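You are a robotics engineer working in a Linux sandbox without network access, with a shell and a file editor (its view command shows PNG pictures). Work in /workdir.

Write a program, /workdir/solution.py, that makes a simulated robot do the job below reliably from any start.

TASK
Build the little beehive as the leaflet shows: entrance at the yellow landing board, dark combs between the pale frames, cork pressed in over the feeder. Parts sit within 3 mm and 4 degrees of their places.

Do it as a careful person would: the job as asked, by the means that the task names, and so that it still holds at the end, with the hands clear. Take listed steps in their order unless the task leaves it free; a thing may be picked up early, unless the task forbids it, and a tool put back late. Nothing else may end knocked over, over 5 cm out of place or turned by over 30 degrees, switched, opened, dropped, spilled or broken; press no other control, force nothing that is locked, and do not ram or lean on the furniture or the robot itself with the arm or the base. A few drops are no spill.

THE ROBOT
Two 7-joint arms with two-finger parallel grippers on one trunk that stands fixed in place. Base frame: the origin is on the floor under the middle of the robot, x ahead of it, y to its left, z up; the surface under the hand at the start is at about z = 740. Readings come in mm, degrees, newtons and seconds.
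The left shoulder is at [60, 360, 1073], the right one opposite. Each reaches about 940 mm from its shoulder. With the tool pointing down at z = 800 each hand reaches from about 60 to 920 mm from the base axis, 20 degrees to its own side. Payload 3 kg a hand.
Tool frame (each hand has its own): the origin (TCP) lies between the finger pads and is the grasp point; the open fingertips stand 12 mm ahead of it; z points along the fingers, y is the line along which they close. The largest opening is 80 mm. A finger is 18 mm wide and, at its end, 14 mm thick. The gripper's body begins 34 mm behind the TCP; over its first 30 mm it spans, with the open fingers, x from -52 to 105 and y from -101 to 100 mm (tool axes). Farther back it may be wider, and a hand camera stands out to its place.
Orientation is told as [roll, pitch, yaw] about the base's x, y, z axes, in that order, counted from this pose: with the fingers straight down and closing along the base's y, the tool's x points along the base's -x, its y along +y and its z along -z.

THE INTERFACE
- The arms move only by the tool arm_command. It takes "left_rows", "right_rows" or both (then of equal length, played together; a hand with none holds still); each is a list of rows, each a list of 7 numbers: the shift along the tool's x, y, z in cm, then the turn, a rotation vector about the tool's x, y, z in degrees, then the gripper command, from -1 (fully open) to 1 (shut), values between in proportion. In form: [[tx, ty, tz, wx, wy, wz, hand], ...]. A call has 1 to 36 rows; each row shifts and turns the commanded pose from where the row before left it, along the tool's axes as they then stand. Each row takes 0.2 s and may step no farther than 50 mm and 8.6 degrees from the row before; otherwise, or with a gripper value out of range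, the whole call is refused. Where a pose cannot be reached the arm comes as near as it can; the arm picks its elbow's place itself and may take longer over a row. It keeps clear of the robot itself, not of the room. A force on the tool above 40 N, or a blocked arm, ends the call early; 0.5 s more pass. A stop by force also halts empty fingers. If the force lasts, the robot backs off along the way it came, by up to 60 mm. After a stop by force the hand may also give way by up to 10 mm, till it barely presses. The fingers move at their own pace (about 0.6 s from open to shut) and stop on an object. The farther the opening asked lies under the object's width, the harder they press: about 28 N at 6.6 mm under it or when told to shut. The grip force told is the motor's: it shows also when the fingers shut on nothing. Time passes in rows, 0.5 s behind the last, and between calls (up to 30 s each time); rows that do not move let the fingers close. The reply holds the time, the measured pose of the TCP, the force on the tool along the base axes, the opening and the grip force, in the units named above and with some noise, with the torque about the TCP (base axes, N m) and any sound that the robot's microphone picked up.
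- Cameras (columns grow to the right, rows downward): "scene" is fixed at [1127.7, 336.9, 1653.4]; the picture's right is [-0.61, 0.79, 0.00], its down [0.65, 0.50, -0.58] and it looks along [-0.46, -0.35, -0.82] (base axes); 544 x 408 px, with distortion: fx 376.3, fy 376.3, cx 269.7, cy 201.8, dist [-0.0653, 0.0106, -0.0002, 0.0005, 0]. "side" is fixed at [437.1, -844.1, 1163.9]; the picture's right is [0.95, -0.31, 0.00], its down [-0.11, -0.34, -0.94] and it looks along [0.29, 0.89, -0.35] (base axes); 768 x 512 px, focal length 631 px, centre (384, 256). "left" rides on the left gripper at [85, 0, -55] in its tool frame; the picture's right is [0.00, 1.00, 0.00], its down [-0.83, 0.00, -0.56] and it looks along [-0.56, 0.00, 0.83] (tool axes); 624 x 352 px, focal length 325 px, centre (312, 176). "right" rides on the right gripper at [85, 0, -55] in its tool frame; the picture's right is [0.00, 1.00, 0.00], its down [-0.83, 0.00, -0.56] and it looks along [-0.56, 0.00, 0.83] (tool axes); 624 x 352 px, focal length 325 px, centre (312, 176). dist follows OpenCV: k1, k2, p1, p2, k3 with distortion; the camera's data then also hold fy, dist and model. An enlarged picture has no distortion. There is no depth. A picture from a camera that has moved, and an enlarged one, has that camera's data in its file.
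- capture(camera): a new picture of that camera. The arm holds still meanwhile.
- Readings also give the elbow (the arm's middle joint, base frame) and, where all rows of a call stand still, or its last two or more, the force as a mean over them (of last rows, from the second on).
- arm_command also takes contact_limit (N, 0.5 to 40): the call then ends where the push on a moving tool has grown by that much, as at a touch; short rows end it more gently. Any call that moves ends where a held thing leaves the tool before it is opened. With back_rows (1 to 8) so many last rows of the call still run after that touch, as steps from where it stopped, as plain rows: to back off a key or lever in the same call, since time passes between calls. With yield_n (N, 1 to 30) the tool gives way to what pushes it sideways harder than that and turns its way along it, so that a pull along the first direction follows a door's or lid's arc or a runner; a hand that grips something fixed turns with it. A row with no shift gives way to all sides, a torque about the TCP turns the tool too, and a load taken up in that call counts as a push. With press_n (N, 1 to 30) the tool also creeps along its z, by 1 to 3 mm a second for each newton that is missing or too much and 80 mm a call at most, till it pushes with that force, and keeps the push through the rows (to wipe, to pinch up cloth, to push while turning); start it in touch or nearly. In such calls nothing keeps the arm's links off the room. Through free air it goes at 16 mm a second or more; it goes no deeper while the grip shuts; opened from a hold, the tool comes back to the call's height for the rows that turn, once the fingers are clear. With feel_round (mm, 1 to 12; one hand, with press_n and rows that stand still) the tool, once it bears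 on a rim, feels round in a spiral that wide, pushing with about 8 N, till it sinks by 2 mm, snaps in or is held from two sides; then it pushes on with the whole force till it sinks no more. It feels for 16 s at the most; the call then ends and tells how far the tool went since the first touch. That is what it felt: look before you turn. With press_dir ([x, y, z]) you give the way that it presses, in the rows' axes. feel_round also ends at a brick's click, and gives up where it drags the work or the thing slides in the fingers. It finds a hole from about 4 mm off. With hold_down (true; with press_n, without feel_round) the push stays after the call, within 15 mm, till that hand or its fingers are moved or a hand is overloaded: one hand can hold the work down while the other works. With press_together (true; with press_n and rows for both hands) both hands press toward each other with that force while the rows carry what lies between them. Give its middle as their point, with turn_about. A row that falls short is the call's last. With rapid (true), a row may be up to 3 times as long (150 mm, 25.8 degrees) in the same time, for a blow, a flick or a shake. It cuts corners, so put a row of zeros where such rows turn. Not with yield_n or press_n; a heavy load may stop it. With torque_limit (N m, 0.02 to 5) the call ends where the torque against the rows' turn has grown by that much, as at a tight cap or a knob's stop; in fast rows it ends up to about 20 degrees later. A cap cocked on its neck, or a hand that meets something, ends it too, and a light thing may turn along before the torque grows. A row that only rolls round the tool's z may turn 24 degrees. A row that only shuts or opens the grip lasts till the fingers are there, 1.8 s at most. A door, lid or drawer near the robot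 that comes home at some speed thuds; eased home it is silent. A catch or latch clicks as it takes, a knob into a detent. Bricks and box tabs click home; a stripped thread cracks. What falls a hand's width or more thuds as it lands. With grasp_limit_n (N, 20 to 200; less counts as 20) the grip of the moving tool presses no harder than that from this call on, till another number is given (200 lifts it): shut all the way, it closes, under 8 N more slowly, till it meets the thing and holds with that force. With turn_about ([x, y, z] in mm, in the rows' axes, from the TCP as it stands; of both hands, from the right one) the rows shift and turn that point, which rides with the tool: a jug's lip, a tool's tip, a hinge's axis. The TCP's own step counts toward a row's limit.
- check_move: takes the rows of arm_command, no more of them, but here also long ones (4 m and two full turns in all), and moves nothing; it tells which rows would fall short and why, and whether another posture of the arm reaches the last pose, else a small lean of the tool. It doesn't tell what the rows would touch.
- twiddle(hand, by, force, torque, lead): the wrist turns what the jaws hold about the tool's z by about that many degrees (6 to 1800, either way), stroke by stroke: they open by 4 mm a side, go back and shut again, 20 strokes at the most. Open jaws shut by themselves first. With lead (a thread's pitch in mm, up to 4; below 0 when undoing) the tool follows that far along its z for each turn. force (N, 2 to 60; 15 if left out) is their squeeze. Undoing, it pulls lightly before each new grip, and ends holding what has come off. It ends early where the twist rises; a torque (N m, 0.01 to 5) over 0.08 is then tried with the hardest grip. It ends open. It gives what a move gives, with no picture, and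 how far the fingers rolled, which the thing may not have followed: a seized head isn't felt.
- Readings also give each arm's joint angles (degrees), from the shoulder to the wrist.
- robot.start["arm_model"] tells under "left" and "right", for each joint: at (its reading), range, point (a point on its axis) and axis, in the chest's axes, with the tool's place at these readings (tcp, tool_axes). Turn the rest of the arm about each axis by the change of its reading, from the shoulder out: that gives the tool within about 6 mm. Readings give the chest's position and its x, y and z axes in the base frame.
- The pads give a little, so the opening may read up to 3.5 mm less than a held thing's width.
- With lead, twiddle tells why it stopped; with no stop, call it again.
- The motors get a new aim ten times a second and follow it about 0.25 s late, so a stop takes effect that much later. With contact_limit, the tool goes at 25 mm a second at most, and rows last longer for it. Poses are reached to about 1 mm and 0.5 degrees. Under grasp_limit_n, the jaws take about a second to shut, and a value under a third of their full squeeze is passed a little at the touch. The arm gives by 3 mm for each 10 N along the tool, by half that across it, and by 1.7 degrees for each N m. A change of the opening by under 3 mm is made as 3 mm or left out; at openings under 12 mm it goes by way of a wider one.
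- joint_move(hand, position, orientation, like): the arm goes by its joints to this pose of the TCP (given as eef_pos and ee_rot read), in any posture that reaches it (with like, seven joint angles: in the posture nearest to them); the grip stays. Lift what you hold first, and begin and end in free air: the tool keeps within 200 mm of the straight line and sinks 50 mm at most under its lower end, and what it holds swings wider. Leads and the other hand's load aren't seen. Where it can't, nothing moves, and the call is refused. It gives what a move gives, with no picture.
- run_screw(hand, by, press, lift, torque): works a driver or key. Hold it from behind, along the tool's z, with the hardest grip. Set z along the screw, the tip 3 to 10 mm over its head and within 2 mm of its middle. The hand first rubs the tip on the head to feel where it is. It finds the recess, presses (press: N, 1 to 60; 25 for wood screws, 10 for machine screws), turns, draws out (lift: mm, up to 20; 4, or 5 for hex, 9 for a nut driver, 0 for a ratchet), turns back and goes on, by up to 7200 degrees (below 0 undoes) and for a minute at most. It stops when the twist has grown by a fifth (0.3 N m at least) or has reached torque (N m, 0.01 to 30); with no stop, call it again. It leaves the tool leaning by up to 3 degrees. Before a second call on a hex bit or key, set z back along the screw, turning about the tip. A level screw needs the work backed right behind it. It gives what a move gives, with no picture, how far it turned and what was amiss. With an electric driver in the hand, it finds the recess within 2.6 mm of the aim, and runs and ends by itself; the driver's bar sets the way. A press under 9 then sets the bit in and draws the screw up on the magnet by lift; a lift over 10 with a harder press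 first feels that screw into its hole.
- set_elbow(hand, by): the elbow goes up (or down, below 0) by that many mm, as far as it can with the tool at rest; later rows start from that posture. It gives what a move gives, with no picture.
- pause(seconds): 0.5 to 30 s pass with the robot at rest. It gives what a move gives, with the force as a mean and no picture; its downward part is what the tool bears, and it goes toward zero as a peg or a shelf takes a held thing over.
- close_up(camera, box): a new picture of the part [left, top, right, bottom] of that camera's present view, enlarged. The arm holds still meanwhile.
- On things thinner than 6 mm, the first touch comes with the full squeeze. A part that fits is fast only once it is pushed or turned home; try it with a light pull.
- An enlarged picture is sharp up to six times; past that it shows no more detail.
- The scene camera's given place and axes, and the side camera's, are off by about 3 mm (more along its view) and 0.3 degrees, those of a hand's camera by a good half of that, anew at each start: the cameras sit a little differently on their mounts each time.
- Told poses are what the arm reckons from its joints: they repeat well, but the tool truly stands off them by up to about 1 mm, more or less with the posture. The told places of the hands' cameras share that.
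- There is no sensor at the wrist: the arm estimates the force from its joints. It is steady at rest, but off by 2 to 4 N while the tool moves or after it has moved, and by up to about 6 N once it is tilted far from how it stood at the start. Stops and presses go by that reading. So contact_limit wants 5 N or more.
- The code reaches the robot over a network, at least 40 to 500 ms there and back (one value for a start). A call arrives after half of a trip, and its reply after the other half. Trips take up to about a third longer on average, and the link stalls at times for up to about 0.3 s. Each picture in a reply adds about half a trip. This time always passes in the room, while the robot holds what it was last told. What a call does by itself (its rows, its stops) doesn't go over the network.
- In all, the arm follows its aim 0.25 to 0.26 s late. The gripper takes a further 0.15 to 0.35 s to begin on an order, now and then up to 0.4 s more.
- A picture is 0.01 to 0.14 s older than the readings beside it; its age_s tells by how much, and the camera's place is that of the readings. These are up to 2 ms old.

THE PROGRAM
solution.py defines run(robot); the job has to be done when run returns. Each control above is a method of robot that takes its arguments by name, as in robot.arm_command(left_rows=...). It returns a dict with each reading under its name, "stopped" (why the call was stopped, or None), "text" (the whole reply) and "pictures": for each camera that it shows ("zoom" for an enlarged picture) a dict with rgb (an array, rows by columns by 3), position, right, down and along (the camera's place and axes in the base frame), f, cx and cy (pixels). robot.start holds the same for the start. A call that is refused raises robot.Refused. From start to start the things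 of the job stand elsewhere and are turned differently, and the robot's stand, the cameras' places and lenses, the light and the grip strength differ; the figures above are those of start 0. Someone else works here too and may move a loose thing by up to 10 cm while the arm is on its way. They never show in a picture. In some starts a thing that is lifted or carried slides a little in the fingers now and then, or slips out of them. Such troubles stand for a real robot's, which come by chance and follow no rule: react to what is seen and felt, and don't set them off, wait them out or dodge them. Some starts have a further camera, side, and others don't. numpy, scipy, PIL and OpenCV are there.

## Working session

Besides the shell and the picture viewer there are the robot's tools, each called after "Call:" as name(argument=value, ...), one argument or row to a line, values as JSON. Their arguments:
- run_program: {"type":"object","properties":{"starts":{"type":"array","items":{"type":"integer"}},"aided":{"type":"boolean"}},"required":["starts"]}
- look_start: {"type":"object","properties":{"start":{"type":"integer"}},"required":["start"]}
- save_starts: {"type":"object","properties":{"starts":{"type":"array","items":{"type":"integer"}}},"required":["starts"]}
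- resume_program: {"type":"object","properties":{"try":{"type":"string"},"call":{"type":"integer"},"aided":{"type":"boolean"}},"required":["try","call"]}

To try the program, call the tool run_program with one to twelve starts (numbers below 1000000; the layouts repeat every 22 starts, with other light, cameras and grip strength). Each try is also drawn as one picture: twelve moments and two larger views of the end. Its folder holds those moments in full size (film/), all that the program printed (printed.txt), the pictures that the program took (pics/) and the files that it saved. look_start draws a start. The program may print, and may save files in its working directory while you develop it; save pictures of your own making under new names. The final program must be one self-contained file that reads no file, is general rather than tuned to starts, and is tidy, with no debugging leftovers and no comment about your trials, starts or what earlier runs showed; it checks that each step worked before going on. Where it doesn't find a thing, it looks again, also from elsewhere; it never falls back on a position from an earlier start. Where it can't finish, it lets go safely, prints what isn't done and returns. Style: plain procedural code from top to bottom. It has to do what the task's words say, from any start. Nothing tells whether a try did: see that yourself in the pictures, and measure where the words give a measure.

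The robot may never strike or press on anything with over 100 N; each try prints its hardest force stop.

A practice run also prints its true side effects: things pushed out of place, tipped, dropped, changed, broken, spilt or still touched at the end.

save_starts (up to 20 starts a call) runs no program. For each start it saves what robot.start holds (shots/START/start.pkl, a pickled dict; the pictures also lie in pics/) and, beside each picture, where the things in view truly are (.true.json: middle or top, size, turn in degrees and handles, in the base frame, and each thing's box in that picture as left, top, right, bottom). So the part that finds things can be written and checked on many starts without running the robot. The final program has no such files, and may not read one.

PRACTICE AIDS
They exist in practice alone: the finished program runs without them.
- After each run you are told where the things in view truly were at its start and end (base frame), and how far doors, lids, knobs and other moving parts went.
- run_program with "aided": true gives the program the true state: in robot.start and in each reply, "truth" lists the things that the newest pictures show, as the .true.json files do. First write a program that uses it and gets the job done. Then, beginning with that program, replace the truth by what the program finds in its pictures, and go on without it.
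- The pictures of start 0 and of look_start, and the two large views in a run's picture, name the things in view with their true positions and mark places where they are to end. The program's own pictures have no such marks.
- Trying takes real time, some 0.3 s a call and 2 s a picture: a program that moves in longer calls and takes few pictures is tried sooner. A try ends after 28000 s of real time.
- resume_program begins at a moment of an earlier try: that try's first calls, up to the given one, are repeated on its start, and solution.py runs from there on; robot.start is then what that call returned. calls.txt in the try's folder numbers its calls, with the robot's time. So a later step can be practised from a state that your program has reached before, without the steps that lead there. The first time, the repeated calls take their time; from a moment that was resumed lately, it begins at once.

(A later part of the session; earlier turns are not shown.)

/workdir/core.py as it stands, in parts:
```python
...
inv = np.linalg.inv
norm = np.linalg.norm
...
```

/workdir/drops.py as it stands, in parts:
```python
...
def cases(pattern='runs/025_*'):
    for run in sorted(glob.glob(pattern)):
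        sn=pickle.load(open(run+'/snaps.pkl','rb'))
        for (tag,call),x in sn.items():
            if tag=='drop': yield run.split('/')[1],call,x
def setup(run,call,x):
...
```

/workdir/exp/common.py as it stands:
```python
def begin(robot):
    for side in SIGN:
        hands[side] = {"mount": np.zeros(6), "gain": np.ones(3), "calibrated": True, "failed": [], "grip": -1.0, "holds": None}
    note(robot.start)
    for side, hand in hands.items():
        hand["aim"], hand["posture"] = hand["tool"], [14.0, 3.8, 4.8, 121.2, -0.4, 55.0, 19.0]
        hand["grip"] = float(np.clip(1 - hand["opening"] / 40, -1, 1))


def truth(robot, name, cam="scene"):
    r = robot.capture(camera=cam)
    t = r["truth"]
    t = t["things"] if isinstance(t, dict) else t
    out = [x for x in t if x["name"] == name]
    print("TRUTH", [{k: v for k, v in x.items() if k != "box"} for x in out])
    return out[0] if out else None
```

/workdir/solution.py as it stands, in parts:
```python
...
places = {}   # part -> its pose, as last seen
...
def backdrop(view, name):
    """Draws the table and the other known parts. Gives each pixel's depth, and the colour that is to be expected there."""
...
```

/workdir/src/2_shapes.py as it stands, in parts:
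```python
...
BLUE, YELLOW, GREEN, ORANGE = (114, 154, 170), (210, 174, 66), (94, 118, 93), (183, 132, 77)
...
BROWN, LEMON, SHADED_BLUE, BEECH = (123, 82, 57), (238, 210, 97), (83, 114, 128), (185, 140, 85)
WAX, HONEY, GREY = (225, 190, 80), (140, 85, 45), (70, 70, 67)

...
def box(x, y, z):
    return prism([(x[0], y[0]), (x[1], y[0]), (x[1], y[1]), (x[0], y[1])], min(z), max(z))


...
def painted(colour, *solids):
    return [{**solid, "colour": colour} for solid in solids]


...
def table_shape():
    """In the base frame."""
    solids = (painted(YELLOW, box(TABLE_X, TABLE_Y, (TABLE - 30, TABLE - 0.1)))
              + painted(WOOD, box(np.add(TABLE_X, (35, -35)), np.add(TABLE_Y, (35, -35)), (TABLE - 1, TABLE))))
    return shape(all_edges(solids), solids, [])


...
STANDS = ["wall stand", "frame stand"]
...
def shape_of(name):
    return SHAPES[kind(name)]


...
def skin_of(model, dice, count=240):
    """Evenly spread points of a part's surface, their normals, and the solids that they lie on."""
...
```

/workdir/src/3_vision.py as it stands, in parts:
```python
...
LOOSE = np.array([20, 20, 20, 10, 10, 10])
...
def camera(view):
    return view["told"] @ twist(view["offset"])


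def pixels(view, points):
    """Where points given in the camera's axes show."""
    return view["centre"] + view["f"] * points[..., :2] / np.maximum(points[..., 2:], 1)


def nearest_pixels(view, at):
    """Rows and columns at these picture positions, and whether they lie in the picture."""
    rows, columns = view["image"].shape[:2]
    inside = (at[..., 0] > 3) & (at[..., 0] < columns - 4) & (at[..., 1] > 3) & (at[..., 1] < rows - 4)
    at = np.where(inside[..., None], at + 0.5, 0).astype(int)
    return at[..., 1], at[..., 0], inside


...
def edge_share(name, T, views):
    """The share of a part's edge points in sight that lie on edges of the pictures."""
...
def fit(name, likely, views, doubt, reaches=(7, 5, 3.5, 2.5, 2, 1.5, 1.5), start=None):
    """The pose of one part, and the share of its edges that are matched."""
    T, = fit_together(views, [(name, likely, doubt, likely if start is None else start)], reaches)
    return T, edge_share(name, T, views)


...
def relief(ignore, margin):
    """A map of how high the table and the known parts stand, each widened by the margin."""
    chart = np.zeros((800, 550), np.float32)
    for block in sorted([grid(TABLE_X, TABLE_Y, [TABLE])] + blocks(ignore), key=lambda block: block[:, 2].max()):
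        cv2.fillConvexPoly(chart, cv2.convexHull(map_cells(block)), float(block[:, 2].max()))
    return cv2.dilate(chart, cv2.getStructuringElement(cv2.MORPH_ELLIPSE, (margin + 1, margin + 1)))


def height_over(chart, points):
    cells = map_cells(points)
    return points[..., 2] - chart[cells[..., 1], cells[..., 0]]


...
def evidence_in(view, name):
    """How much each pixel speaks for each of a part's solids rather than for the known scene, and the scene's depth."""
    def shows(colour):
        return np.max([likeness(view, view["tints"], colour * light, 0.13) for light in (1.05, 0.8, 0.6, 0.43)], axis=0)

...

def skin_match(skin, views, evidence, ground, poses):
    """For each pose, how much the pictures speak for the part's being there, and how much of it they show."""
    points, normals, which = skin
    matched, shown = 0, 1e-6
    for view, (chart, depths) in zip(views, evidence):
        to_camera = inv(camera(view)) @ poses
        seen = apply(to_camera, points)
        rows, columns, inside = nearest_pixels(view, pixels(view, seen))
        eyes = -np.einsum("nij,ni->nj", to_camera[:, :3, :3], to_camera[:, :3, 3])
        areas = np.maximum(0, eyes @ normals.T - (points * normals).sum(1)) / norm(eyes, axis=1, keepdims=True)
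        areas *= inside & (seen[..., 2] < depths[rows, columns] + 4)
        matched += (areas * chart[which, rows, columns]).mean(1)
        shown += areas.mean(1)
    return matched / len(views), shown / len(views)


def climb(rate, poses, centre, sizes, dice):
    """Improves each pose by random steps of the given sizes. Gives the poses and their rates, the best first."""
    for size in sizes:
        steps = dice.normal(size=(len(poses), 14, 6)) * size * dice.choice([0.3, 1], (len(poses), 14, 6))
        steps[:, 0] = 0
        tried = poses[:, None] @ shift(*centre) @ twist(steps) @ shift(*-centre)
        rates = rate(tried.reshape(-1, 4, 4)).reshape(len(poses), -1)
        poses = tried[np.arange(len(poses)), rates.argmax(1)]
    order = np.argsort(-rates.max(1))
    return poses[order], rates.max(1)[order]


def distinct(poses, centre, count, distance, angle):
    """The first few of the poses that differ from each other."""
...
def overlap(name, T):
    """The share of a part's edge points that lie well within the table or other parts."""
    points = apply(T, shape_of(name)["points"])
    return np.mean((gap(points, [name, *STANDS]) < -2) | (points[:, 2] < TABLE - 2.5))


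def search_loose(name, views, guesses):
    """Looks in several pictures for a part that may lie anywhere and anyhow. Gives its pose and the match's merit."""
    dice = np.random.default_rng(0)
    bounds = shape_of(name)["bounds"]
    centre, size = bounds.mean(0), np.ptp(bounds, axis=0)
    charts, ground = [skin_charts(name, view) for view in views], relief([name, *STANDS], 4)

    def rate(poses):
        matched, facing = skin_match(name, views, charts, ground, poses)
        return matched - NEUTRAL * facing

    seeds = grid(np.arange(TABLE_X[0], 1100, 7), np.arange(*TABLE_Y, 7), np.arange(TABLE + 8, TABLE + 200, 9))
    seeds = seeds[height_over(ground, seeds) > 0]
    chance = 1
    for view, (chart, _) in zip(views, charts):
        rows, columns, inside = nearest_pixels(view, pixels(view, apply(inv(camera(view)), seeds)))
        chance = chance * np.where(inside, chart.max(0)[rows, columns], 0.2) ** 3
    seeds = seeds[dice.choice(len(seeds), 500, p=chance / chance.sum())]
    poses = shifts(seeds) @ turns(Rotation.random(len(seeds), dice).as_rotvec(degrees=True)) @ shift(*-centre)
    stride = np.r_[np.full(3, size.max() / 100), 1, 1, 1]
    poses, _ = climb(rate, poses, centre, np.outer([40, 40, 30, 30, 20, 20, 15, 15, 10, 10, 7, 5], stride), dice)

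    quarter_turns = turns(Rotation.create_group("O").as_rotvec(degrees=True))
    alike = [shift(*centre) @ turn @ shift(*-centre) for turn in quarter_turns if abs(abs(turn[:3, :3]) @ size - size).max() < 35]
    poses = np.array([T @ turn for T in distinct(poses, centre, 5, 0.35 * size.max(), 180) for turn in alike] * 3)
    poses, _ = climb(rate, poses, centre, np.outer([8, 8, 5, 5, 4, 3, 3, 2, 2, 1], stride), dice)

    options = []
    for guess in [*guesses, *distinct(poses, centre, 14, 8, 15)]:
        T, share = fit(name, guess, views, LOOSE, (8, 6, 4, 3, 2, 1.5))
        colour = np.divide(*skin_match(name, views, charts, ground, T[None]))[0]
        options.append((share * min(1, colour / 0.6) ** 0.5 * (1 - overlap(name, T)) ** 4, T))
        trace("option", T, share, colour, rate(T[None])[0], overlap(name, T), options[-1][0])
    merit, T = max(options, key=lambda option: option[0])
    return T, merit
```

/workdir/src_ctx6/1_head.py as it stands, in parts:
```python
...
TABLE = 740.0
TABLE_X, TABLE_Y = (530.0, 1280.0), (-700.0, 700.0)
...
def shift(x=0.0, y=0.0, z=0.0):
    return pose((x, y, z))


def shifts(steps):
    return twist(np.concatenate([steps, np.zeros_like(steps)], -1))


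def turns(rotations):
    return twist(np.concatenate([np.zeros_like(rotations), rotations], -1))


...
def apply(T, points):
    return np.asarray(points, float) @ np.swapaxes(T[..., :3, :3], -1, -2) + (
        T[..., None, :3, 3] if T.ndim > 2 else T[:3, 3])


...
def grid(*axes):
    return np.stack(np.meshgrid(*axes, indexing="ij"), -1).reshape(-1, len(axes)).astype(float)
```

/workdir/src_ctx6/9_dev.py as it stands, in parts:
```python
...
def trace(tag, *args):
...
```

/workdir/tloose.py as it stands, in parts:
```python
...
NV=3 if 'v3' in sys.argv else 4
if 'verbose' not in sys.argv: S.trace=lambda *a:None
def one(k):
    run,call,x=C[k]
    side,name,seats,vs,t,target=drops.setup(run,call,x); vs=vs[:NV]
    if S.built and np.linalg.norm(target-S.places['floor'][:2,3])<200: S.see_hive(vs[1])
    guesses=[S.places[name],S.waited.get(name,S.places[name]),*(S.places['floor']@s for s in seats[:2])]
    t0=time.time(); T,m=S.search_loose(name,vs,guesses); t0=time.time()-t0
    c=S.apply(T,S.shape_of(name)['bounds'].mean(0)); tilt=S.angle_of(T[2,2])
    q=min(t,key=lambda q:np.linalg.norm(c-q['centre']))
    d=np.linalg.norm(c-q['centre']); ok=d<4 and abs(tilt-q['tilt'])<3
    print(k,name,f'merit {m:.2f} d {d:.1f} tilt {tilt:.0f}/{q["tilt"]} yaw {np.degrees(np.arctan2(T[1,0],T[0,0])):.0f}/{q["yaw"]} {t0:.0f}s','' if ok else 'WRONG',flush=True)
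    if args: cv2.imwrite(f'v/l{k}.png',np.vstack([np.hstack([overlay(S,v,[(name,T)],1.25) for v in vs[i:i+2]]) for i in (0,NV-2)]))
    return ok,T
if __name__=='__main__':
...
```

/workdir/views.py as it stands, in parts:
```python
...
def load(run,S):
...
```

View /workdir/v/a.png

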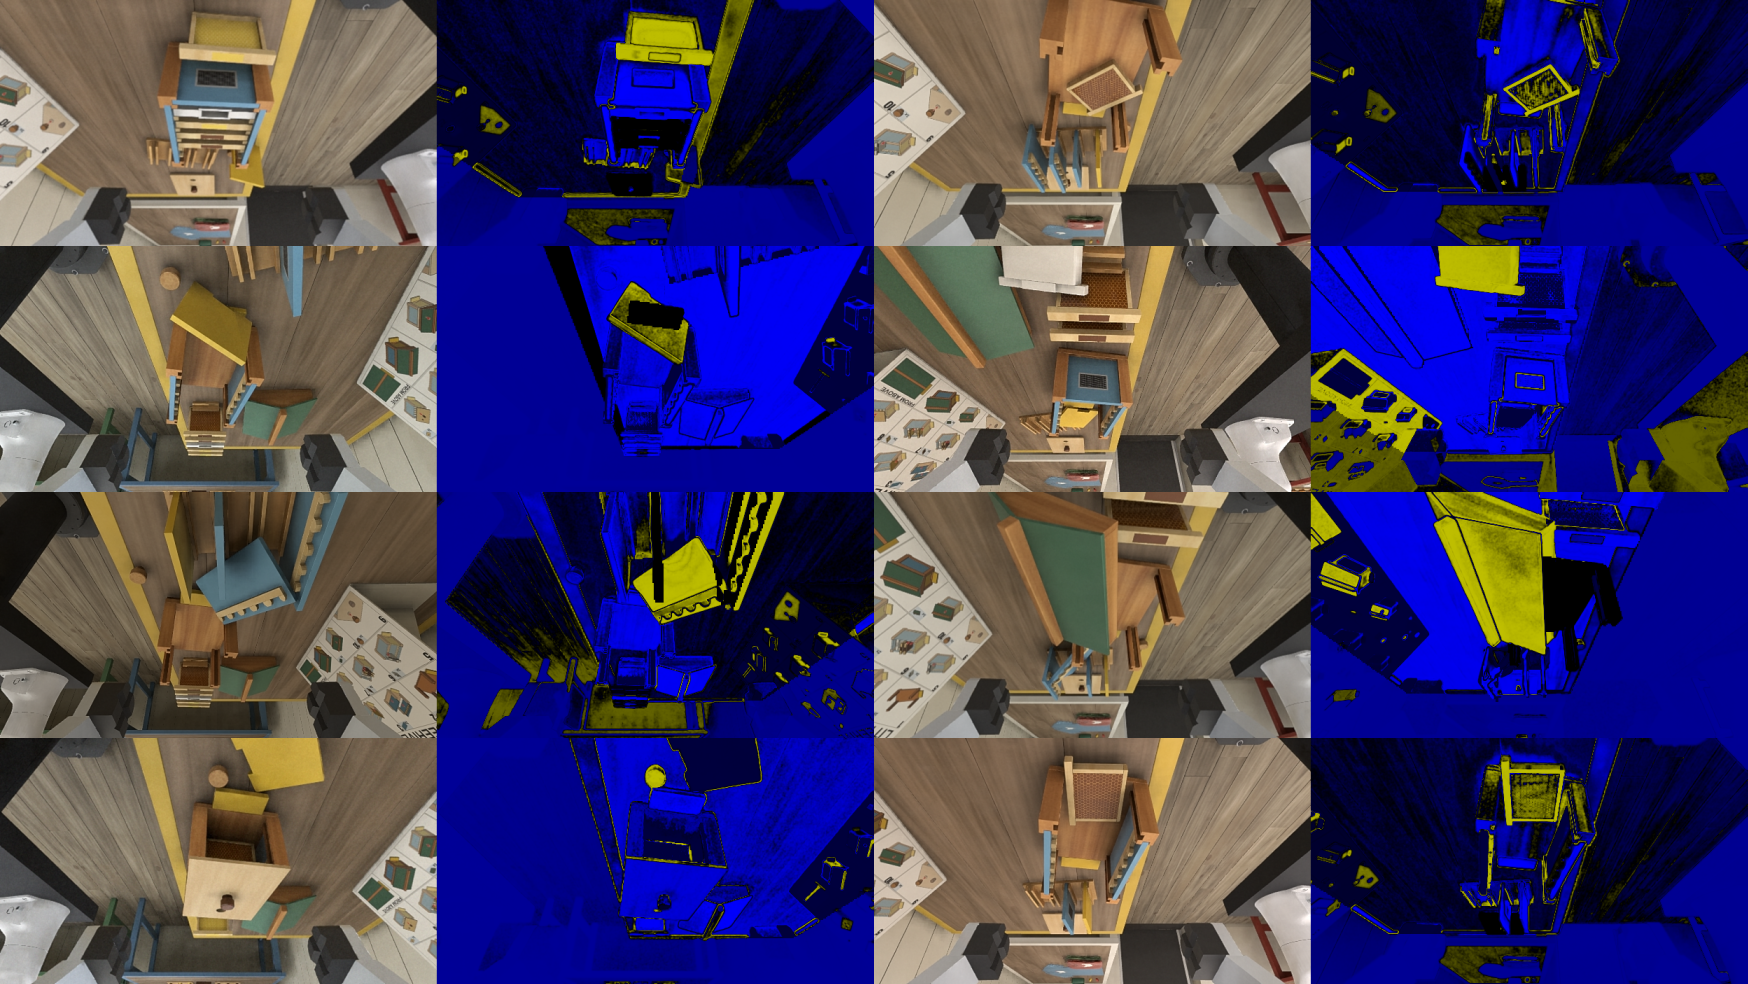

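```bash
cd /workdir && cat > /tmp/ev2.py <<'E'
import sys; sys.path.insert(0,'/workdir')
import time,pickle,numpy as np,cv2,collections
import solution as S, drops
S.trace=lambda *a:None
np.set_printoptions(suppress=True,precision=2,linewidth=200)
C=list(drops.cases()); TT=pickle.load(open('v/loose_truth.pkl','rb'))
names={v:k for k,v in vars(S).items() if k.isupper() and isinstance(v,tuple) and len(v)==3}
D=collections.defaultdict(list)
for k in (0,1,4,5,7,8,10,11,17,18,19,20):
    side,name,seats,vs,t,target=drops.setup(*C[k]); S.places[name]=TT[k]
    for v in vs:
        d,e=S.backdrop(v,'none'); rgb=(np.exp(cv2.GaussianBlur(v['image'],(0,0),1))-20)/v['gain']
        for col in np.unique(e[::2,::2].reshape(-1,3),axis=0):
            if not col.any(): continue
            m=cv2.erode((e==col).all(2).astype(np.uint8),np.ones((5,5),np.uint8))>0; m[250:]=0
            px=rgb[m]; 
            if len(px): D[names[tuple(col)]].append(px[np.random.choice(len(px),min(300,len(px)))])
for n,a in D.items():
    a=np.concatenate(a); a=a[np.argsort(a[:,1])]; q=np.array_split(a,10)
    print(n,getattr(S,n),len(a),*[np.median(q[i],0).round().astype(int) for i in(0,1,3,5,7,9)])
    c=np.array(getattr(S,n),float); print('      ratio',*[(np.median(q[i],0)/c).round(2) for i in(0,1,3,5,7,9)])
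E
python3 /tmp/ev2.py
```

```text
GREY (70, 70, 67) 5864 [24 22 18] [35 32 28] [47 45 40] [56 54 49] [65 61 55] [101 104 101]
      ratio [0.34 0.31 0.26] [0.5  0.46 0.41] [0.67 0.64 0.6 ] [0.8  0.77 0.74] [0.93 0.87 0.82] [1.45 1.49 1.51]
GREEN (94, 118, 93) 8620 [70 90 69] [ 75 100  76] [ 82 108  84] [ 92 119  95] [ 97 126 102] [106 135 111]
      ratio [0.74 0.77 0.74] [0.8  0.85 0.82] [0.87 0.91 0.91] [0.98 1.01 1.03] [1.04 1.07 1.1 ] [1.13 1.15 1.19]
BLUE (114, 154, 170) 13056 [50 56 56] [65 77 80] [ 78  98 105] [ 89 115 125] [119 157 174] [137 178 197]
      ratio [0.44 0.37 0.33] [0.57 0.5  0.47] [0.68 0.63 0.62] [0.78 0.74 0.73] [1.04 1.02 1.02] [1.2  1.15 1.16]
WOOD (125, 105, 82) 14400 [89 77 59] [107  90  70] [119  99  77] [125 105  82] [133 112  89] [202 185 166]
      ratio [0.71 0.73 0.73] [0.85 0.85 0.85] [0.95 0.95 0.94] [1. 1. 1.] [1.06 1.07 1.08] [1.61 1.76 2.02]
TAN (168, 148, 107) 9356 [84 70 47] [103  87  59] [126 106  73] [144 122  86] [168 144 100] [187 160 112]
      ratio [0.5  0.48 0.43] [0.62 0.59 0.56] [0.75 0.72 0.68] [0.86 0.82 0.8 ] [1.   0.97 0.94] [1.11 1.08 1.04]
ORANGE (183, 132, 77) 14400 [73 49 26] [98 66 36] [128  88  52] [149 104  63] [167 120  75] [200 148  91]
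      ratio [0.4  0.37 0.33] [0.53 0.5  0.47] [0.7  0.67 0.68] [0.82 0.79 0.82] [0.91 0.91 0.98] [1.09 1.12 1.19]
BEECH (185, 140, 85) 13444 [77 57 32] [94 70 40] [113  85  52] [130 100  64] [155 120  77] [197 159 102]
      ratio [0.42 0.41 0.38] [0.51 0.5  0.47] [0.61 0.61 0.61] [0.7  0.72 0.75] [0.84 0.86 0.91] [1.07 1.14 1.19]
CORK (191, 149, 96) 6704 [86 63 39] [125  93  58] [164 126  80] [184 143  93] [192 150  97] [202 157 102]
      ratio [0.45 0.42 0.41] [0.66 0.63 0.61] [0.86 0.84 0.83] [0.96 0.96 0.97] [1.01 1.01 1.01] [1.06 1.06 1.06]
YELLOW (210, 174, 66) 14400 [146 112  36] [184 154  69] [203 171  82] [211 178  87] [218 184  90] [231 196  96]
      ratio [0.7  0.64 0.55] [0.88 0.89 1.04] [0.97 0.98 1.25] [1.01 1.03 1.32] [1.04 1.06 1.37] [1.1  1.12 1.46]
PALE (225, 195, 141) 11288 [111  89  58] [152 127  85] [200 171 122] [211 182 132] [223 194 143] [243 213 160]
      ratio [0.49 0.45 0.41] [0.68 0.65 0.6 ] [0.89 0.88 0.87] [0.94 0.93 0.94] [0.99 0.99 1.01] [1.08 1.09 1.14]
BROWN (123, 82, 57) 5732 [70 47 28] [89 62 41] [118  78  53] [123  84  61] [128  90  67] [189 161 110]
      ratio [0.57 0.57 0.49] [0.72 0.75 0.71] [0.96 0.95 0.92] [1.   1.03 1.08] [1.04 1.1  1.17] [1.54 1.97 1.94]
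HONEY (140, 85, 45) 7048 [45 27  5] [60 37 13] [86 50 19] [93 57 24] [123  82  48] [146 102  71]
      ratio [0.32 0.31 0.12] [0.43 0.44 0.3 ] [0.61 0.59 0.42] [0.66 0.67 0.54] [0.88 0.97 1.06] [1.05 1.21 1.58]
WAX (225, 190, 80) 2452 [51 40 21] [62 51 29] [102  83  37] [147 121  50] [162 135  56] [190 164  84]
      ratio [0.23 0.21 0.26] [0.28 0.27 0.36] [0.45 0.44 0.47] [0.65 0.64 0.63] [0.72 0.71 0.69] [0.84 0.86 1.05]
LEMON (238, 210, 97) 2064 [159 133  63] [206 176  86] [221 190  88] [226 195  92] [229 198  95] [237 206  95]
      ratio [0.67 0.63 0.65] [0.87 0.84 0.89] [0.93 0.9  0.91] [0.95 0.93 0.94] [0.96 0.95 0.98] [0.99 0.98 0.98]
WHITE (244, 241, 230) 4348 [64 63 58] [88 85 78] [137 132 120] [184 180 168] [221 217 203] [239 235 223]
      ratio [0.26 0.26 0.25] [0.36 0.35 0.34] [0.56 0.55 0.52] [0.75 0.75 0.73] [0.91 0.9  0.88] [0.98 0.98 0.97]
```

```bash
cd /workdir && python3 - <<'E'
p='src/2_shapes.py'; s=open(p).read()
s=s.replace("WAX, HONEY, GREY = (225, 190, 80), (140, 85, 45), (70, 70, 67)","WAX, HONEY, GREY, STRAW = (190, 160, 68), (128, 82, 44), (70, 70, 67), (211, 178, 87)\nLIGHTS = np.array([(1.08, 1.08, 1.1), (0.83, 0.81, 0.79), (0.64, 0.6, 0.57), (0.47, 0.43, 0.39)])     # from bright to shaded")
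s=s.replace("solids = (painted(YELLOW, box(TABLE_X","solids = (painted(STRAW, box(TABLE_X")
open(p,'w').write(s)
p='src/3_vision.py'; s=open(p).read()
s=s.replace("for light in (1.05, 0.8, 0.6, 0.43)]","for light in LIGHTS]")
s=s.replace("def skin_match(skin, views, evidence, ground, poses):","def skin_match(skin, views, evidence, poses):")
a=s.index('def search_loose')
s=s[:a]+'''def search_loose(name, views, guesses):
    """Looks in several pictures for a part that may lie anywhere and anyhow. Gives its pose and the match's merit."""
    dice, model = np.random.default_rng(0), shape_of(name)
    centre, size = model["bounds"].mean(0), np.ptp(model["bounds"], axis=0)
    skin, evidence = skin_of(model, dice), [evidence_in(view, name) for view in views]
    ground = relief([name, *STANDS], 0)

    def rate(poses, count):
        sunk = np.mean(height_over(ground, apply(poses, skin[0][:40])) < -12, axis=1)
        return skin_match([trait[:count] for trait in skin], views, evidence, poses)[0] - 0.05 * sunk

    seeds = grid(np.arange(TABLE_X[0] - 20, 1100, 7), np.arange(*TABLE_Y, 7), np.arange(TABLE + 6, TABLE + 200, 8))
    seeds, chance = seeds[height_over(ground, seeds) > 0], 0
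    for view, (chart, depths) in zip(views, evidence):
        seen = apply(inv(camera(view)), seeds)
        rows, columns, inside = nearest_pixels(view, pixels(view, seen))
        chance += cv2.blur(chart.max(0), (7, 7))[rows, columns] * inside * (seen[:, 2] < depths[rows, columns])
    chance = np.exp(5 * chance)
    seeds = seeds[dice.choice(len(seeds), 600, p=chance / chance.sum())]
    poses = shifts(seeds) @ turns(Rotation.random(len(seeds), dice).as_rotvec(degrees=True)) @ shift(*-centre)
    stride = np.r_[np.full(3, size.max() / 100), 1, 1, 1]
    poses = climb(lambda poses: rate(poses, 50), poses, centre, np.outer([40, 40, 30, 30, 20, 20, 15, 15], stride), dice)
    poses = climb(lambda poses: rate(poses, 120), poses[:150], centre, np.outer([20, 15, 15, 10, 10, 7, 7, 5], stride), dice)

    quarter_turns = turns(Rotation.create_group("O").as_rotvec(degrees=True))
    alike = [shift(*centre) @ turn @ shift(*-centre) for turn in quarter_turns if abs(abs(turn[:3, :3]) @ size - size).max() < 35]
    poses = np.array([T @ turn for T in distinct(poses, centre, 6, 0.3 * size.max(), 30) for turn in alike] * 2 + guesses)
    poses = climb(lambda poses: rate(poses, 240), poses, centre, np.outer([8, 8, 5, 5, 4, 3, 3, 2, 2, 1], stride), dice)

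    options = []
    for guess in [*guesses, *distinct(poses, centre, 14, 8, 12)]:
        T, share = fit(name, guess, views, LOOSE, (8, 6, 4, 3, 2, 1.5))
        matched, shown = np.ravel(skin_match(skin, views, evidence, T[None]))
        options.append((share * max(0, matched) ** 0.5 * (1 - overlap(name, T)) ** 4, T, share))
        trace("option", T, share, matched, shown, overlap(name, T), options[-1][0])
    _, T, share = max(options, key=lambda option: option[0])
    return T, share
'''
s=s.replace('''    order = np.argsort(-rates.max(1))
    return poses[order], rates.max(1)[order]
''','''    return poses[np.argsort(-rates.max(1))]
''').replace("Gives the poses and their rates, the best first.","Gives the poses, the best first.")
open(p,'w').write(s)
p='tloose.py'; s=open(p).read()
s=s.replace("if 'verbose' not in sys.argv: S.trace=lambda *a:None","""OPT=[]; TT=pickle.load(open('v/loose_truth.pkl','rb'))
S.trace=lambda tag,*a: OPT.append(a) if tag=='option' else None
def err(name,T,U):
    c=np.concatenate(S.shape_of(name)['corners']); A,B=S.apply(T,c),S.apply(U,c)
    return np.linalg.norm(A[:,None]-B,axis=2).min(1).max()""")
s=s.replace("t0=time.time(); T,m","OPT.clear(); t0=time.time(); T,m").replace("ok=d<4 and abs(tilt-q['tilt'])<3","ok=err(name,T,TT[k])<5")
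s=s.replace("    if args: cv2","""    if 'verbose' in sys.argv or not ok:
        ev=[S.evidence_in(v,name) for v in vs]; sk=S.skin_of(S.shape_of(name),np.random.default_rng(0))
        print(k,'   truth',np.round([S.edge_share(name,TT[k],vs),*np.ravel(S.skin_match(sk,vs,ev,TT[k][None])),S.overlap(name,TT[k])],3),*[f'|e{err(name,o[0],TT[k]):.0f} '+' '.join(f'{x:.2f}' if i!=1 else f'{x:.3f}' for i,x in enumerate(o[1:5])) for o in sorted(OPT,key=lambda o:-o[-1])[:3]])
    if args: cv2""").replace("return ok,T","return ok,T,[(err(name,o[0],TT[k]),*o[1:]) for o in OPT]")
open(p,'w').write(s)
E
sh build.sh; export OMP_NUM_THREADS=1 OPENBLAS_NUM_THREADS=1; python3 tloose.py 2>&1 | sort -n -s
```

```text
0 entrance wall merit 0.86 d 0.6 tilt 90/90 yaw -49/43.0 8s 
1 pale frame 2 merit 0.71 d 0.8 tilt 0/0 yaw -6/-5.0 9s 
2 cork merit 0.59 d 1.6 tilt 2/0 yaw -169/-81.0 8s 
3 roof merit 0.90 d 0.6 tilt 0/0 yaw 91/-89.0 8s 
4 long wall 1 merit 0.77 d 0.6 tilt 2/3 yaw 94/93.0 10s 
5 comb 2 merit 0.86 d 0.8 tilt 90/90 yaw 35/35.0 9s 
6 roof merit 0.88 d 0.6 tilt 0/0 yaw 94/-86.0 9s 
7 long wall 2 merit 0.77 d 1.0 tilt 1/0 yaw 80/80.0 10s 
8 comb 1 merit 0.82 d 1.2 tilt 90/90 yaw 89/89.0 8s 
9 roof merit 0.90 d 1.1 tilt 32/32 yaw 86/-94.0 8s 
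10 entrance wall merit 0.89 d 0.7 tilt 15/15 yaw -32/-33.0 8s 
11 feeder merit 0.74 d 0.7 tilt 63/63 yaw 5/4.0 8s 
12 cork merit 0.65 d 11.3 tilt 179/0 yaw -1/-93.0 7s WRONG
12    truth [0.895 0.07  0.219 0.333] |e14 0.65 0.073 0.27 0.00 |e14 0.64 0.073 0.27 0.00 |e2 0.89 0.072 0.22 0.18
13 roof merit 0.78 d 2.3 tilt 153/153 yaw 82/-98.0 7s 
14 long wall 2 merit 0.84 d 6.8 tilt 125/55 yaw 54/54.0 10s WRONG
14    truth [0.781 0.122 0.305 0.008] |e78 0.84 0.075 0.26 0.01 |e16 0.85 0.083 0.28 0.03 |e3 0.61 0.121 0.30 0.01
15 pale frame 1 merit 0.60 d 20.9 tilt 43/27 yaw -7/-5.0 8s WRONG
15    truth [0.706 0.026 0.109 0.   ] |e30 0.60 0.057 0.19 0.02 |e29 0.58 0.059 0.19 0.03 |e36 0.47 0.055 0.19 0.01
16 roof merit 0.80 d 2.8 tilt 40/40 yaw 94/-85.0 8s 
16 of 21
17 entrance wall merit 0.80 d 0.9 tilt 82/82 yaw 116/-64.0 8s 
18 pale frame 1 merit 0.76 d 4.4 tilt 5/0 yaw -13/-13.0 8s WRONG
18    truth [0.749 0.071 0.18  0.   ] |e8 0.76 0.073 0.17 0.00 |e7 0.75 0.074 0.17 0.00 |e410 0.31 0.058 0.23 0.08
19 cork merit 0.57 d 12.1 tilt 176/0 yaw -140/-110.0 8s WRONG
19    truth [0.841 0.135 0.224 0.   ] |e15 0.57 0.148 0.25 0.00 |e14 0.56 0.150 0.26 0.00 |e15 0.57 0.147 0.25 0.00
20 roof merit 0.81 d 0.6 tilt 52/52 yaw 62/-118.0 8s 
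```

```bash
cd /workdir && ls -la . src exp && wc -l src/*.py && cat build.sh mkexp.sh
```

```text
.:
total 332
drwxr-xr-x 13 agent agent  4096 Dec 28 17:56 .
drwxr-xr-x 22 root  root   4096 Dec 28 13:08 ..
-rw-r--r--  1 agent agent    62 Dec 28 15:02 build.sh
-rw-r--r--  1 agent agent  1445 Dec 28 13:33 cols.py
-rw-r--r--  1 agent agent  1138 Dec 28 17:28 cols2.py
-rw-r--r--  1 agent agent   568 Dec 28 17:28 cols3.py
-rw-r--r--  1 agent agent  1422 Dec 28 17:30 cols4.py
-rw-r--r--  1 agent agent  3388 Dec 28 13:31 core.py
-rw-r--r--  1 agent agent  3900 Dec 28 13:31 dev.py
-rw-r--r--  1 agent agent  1717 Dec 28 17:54 drops.py
drwxr-xr-x  2 agent agent  4096 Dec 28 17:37 exp
-rw-r--r--  1 agent agent  1773 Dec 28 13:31 fit_floor.py
-rw-r--r--  1 agent agent  3971 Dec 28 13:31 fit_rest.py
-rw-r--r--  1 agent agent  1415 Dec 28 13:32 fit_u.py
-rw-r--r--  1 agent agent   551 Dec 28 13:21 leaf.py
-rw-r--r--  1 agent agent  2468 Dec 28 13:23 lib0.py
-rw-r--r--  1 agent agent    66 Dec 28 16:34 mkexp.sh
-rw-r--r--  1 agent agent  1854 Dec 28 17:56 mktruth.py
-rw-r--r--  1 agent agent   429 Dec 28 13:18 mont.py
-rw-r--r--  1 agent agent   736 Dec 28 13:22 mos.py
-rw-r--r--  1 agent agent  1391 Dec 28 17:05 oldstate.py
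-rw-r--r--  1 agent agent   528 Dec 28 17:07 ov.py
drwxr-xr-x  2 agent agent  4096 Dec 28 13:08 pics
-rw-r--r--  1 agent agent  2070 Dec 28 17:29 replay.py
drwxr-xr-x 66 agent agent  4096 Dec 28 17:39 runs
drwxr-xr-x 42 agent agent  4096 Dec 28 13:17 shots
-rw-r--r--  1 agent agent 95778 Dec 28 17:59 solution.py
-rw-r--r--  1 agent agent 58687 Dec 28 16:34 solution_main.py
drwxr-xr-x  2 agent agent  4096 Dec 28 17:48 src
drwxr-xr-x  2 agent agent  4096 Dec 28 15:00 src_ctx3
drwxr-xr-x  2 agent agent  4096 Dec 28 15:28 src_ctx4
drwxr-xr-x  2 agent agent  4096 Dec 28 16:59 src_ctx5
drwxr-xr-x  2 agent agent  4096 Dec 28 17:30 src_ctx6
drwxr-xr-x  3 agent agent  4096 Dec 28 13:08 start0
-rw-r--r--  1 agent agent   520 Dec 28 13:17 tab.py
-rw-r--r--  1 agent agent   580 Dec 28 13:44 tile.py
-rw-r--r--  1 agent agent   978 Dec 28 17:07 tl.py
-rw-r--r--  1 agent agent  2119 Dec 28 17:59 tloose.py
-rw-r--r--  1 agent agent   858 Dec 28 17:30 truthlib.py
-rw-r--r--  1 agent agent  1410 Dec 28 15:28 tsearch.py
-rw-r--r--  1 agent agent  1108 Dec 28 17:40 tsurvey.py
drwxr-xr-x  2 agent agent  4096 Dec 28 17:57 v
-rw-r--r--  1 agent agent  1220 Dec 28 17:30 views.py
-rw-r--r--  1 agent agent   789 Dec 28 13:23 vt.py

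exp:
total 48
drwxr-xr-x  2 agent agent 4096 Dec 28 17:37 .
drwxr-xr-x 13 agent agent 4096 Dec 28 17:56 ..
-rw-r--r--  1 agent agent 1629 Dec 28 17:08 collect.py
-rw-r--r--  1 agent agent  694 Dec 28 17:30 common.py
-rw-r--r--  1 agent agent  568 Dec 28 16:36 corner.py
-rw-r--r--  1 agent agent 1237 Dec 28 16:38 drag.py
-rw-r--r--  1 agent agent  312 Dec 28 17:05 drops.py
-rw-r--r--  1 agent agent 1579 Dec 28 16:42 horiz.py
-rw-r--r--  1 agent agent 1780 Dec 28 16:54 horiz2.py
-rw-r--r--  1 agent agent 1898 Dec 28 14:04 knob.py
-rw-r--r--  1 agent agent  893 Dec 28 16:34 lay.py
-rw-r--r--  1 agent agent  277 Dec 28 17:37 survey.py

src:
total 112
drwxr-xr-x  2 agent agent  4096 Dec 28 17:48 .
drwxr-xr-x 13 agent agent  4096 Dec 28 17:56 ..
-rw-r--r--  1 agent agent  2255 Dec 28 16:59 1_head.py
-rw-r--r--  1 agent agent 11780 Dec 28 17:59 2_shapes.py
-rw-r--r--  1 agent agent 22350 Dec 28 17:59 3_vision.py
-rw-r--r--  1 agent agent 11572 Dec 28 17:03 4_motion.py
-rw-r--r--  1 agent agent  7397 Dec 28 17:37 5_find.py
-rw-r--r--  1 agent agent  4311 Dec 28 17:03 6_take.py
-rw-r--r--  1 agent agent 15810 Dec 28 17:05 7_recover.py
-rw-r--r--  1 agent agent 16351 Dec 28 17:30 8_steps.py
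-rw-r--r--  1 agent agent  3952 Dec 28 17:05 9_dev.py
   77 src/1_head.py
  221 src/2_shapes.py
  425 src/3_vision.py
  280 src/4_motion.py
  179 src/5_find.py
   95 src/6_take.py
  301 src/7_recover.py
  339 src/8_steps.py
  104 src/9_dev.py
 2021 total
cat src/[1-9]*.py > solution.py; python3 -c "import solution"
#!/bin/sh
cat src/[1-9]*.py exp/common.py exp/$1.py > solution.py
```

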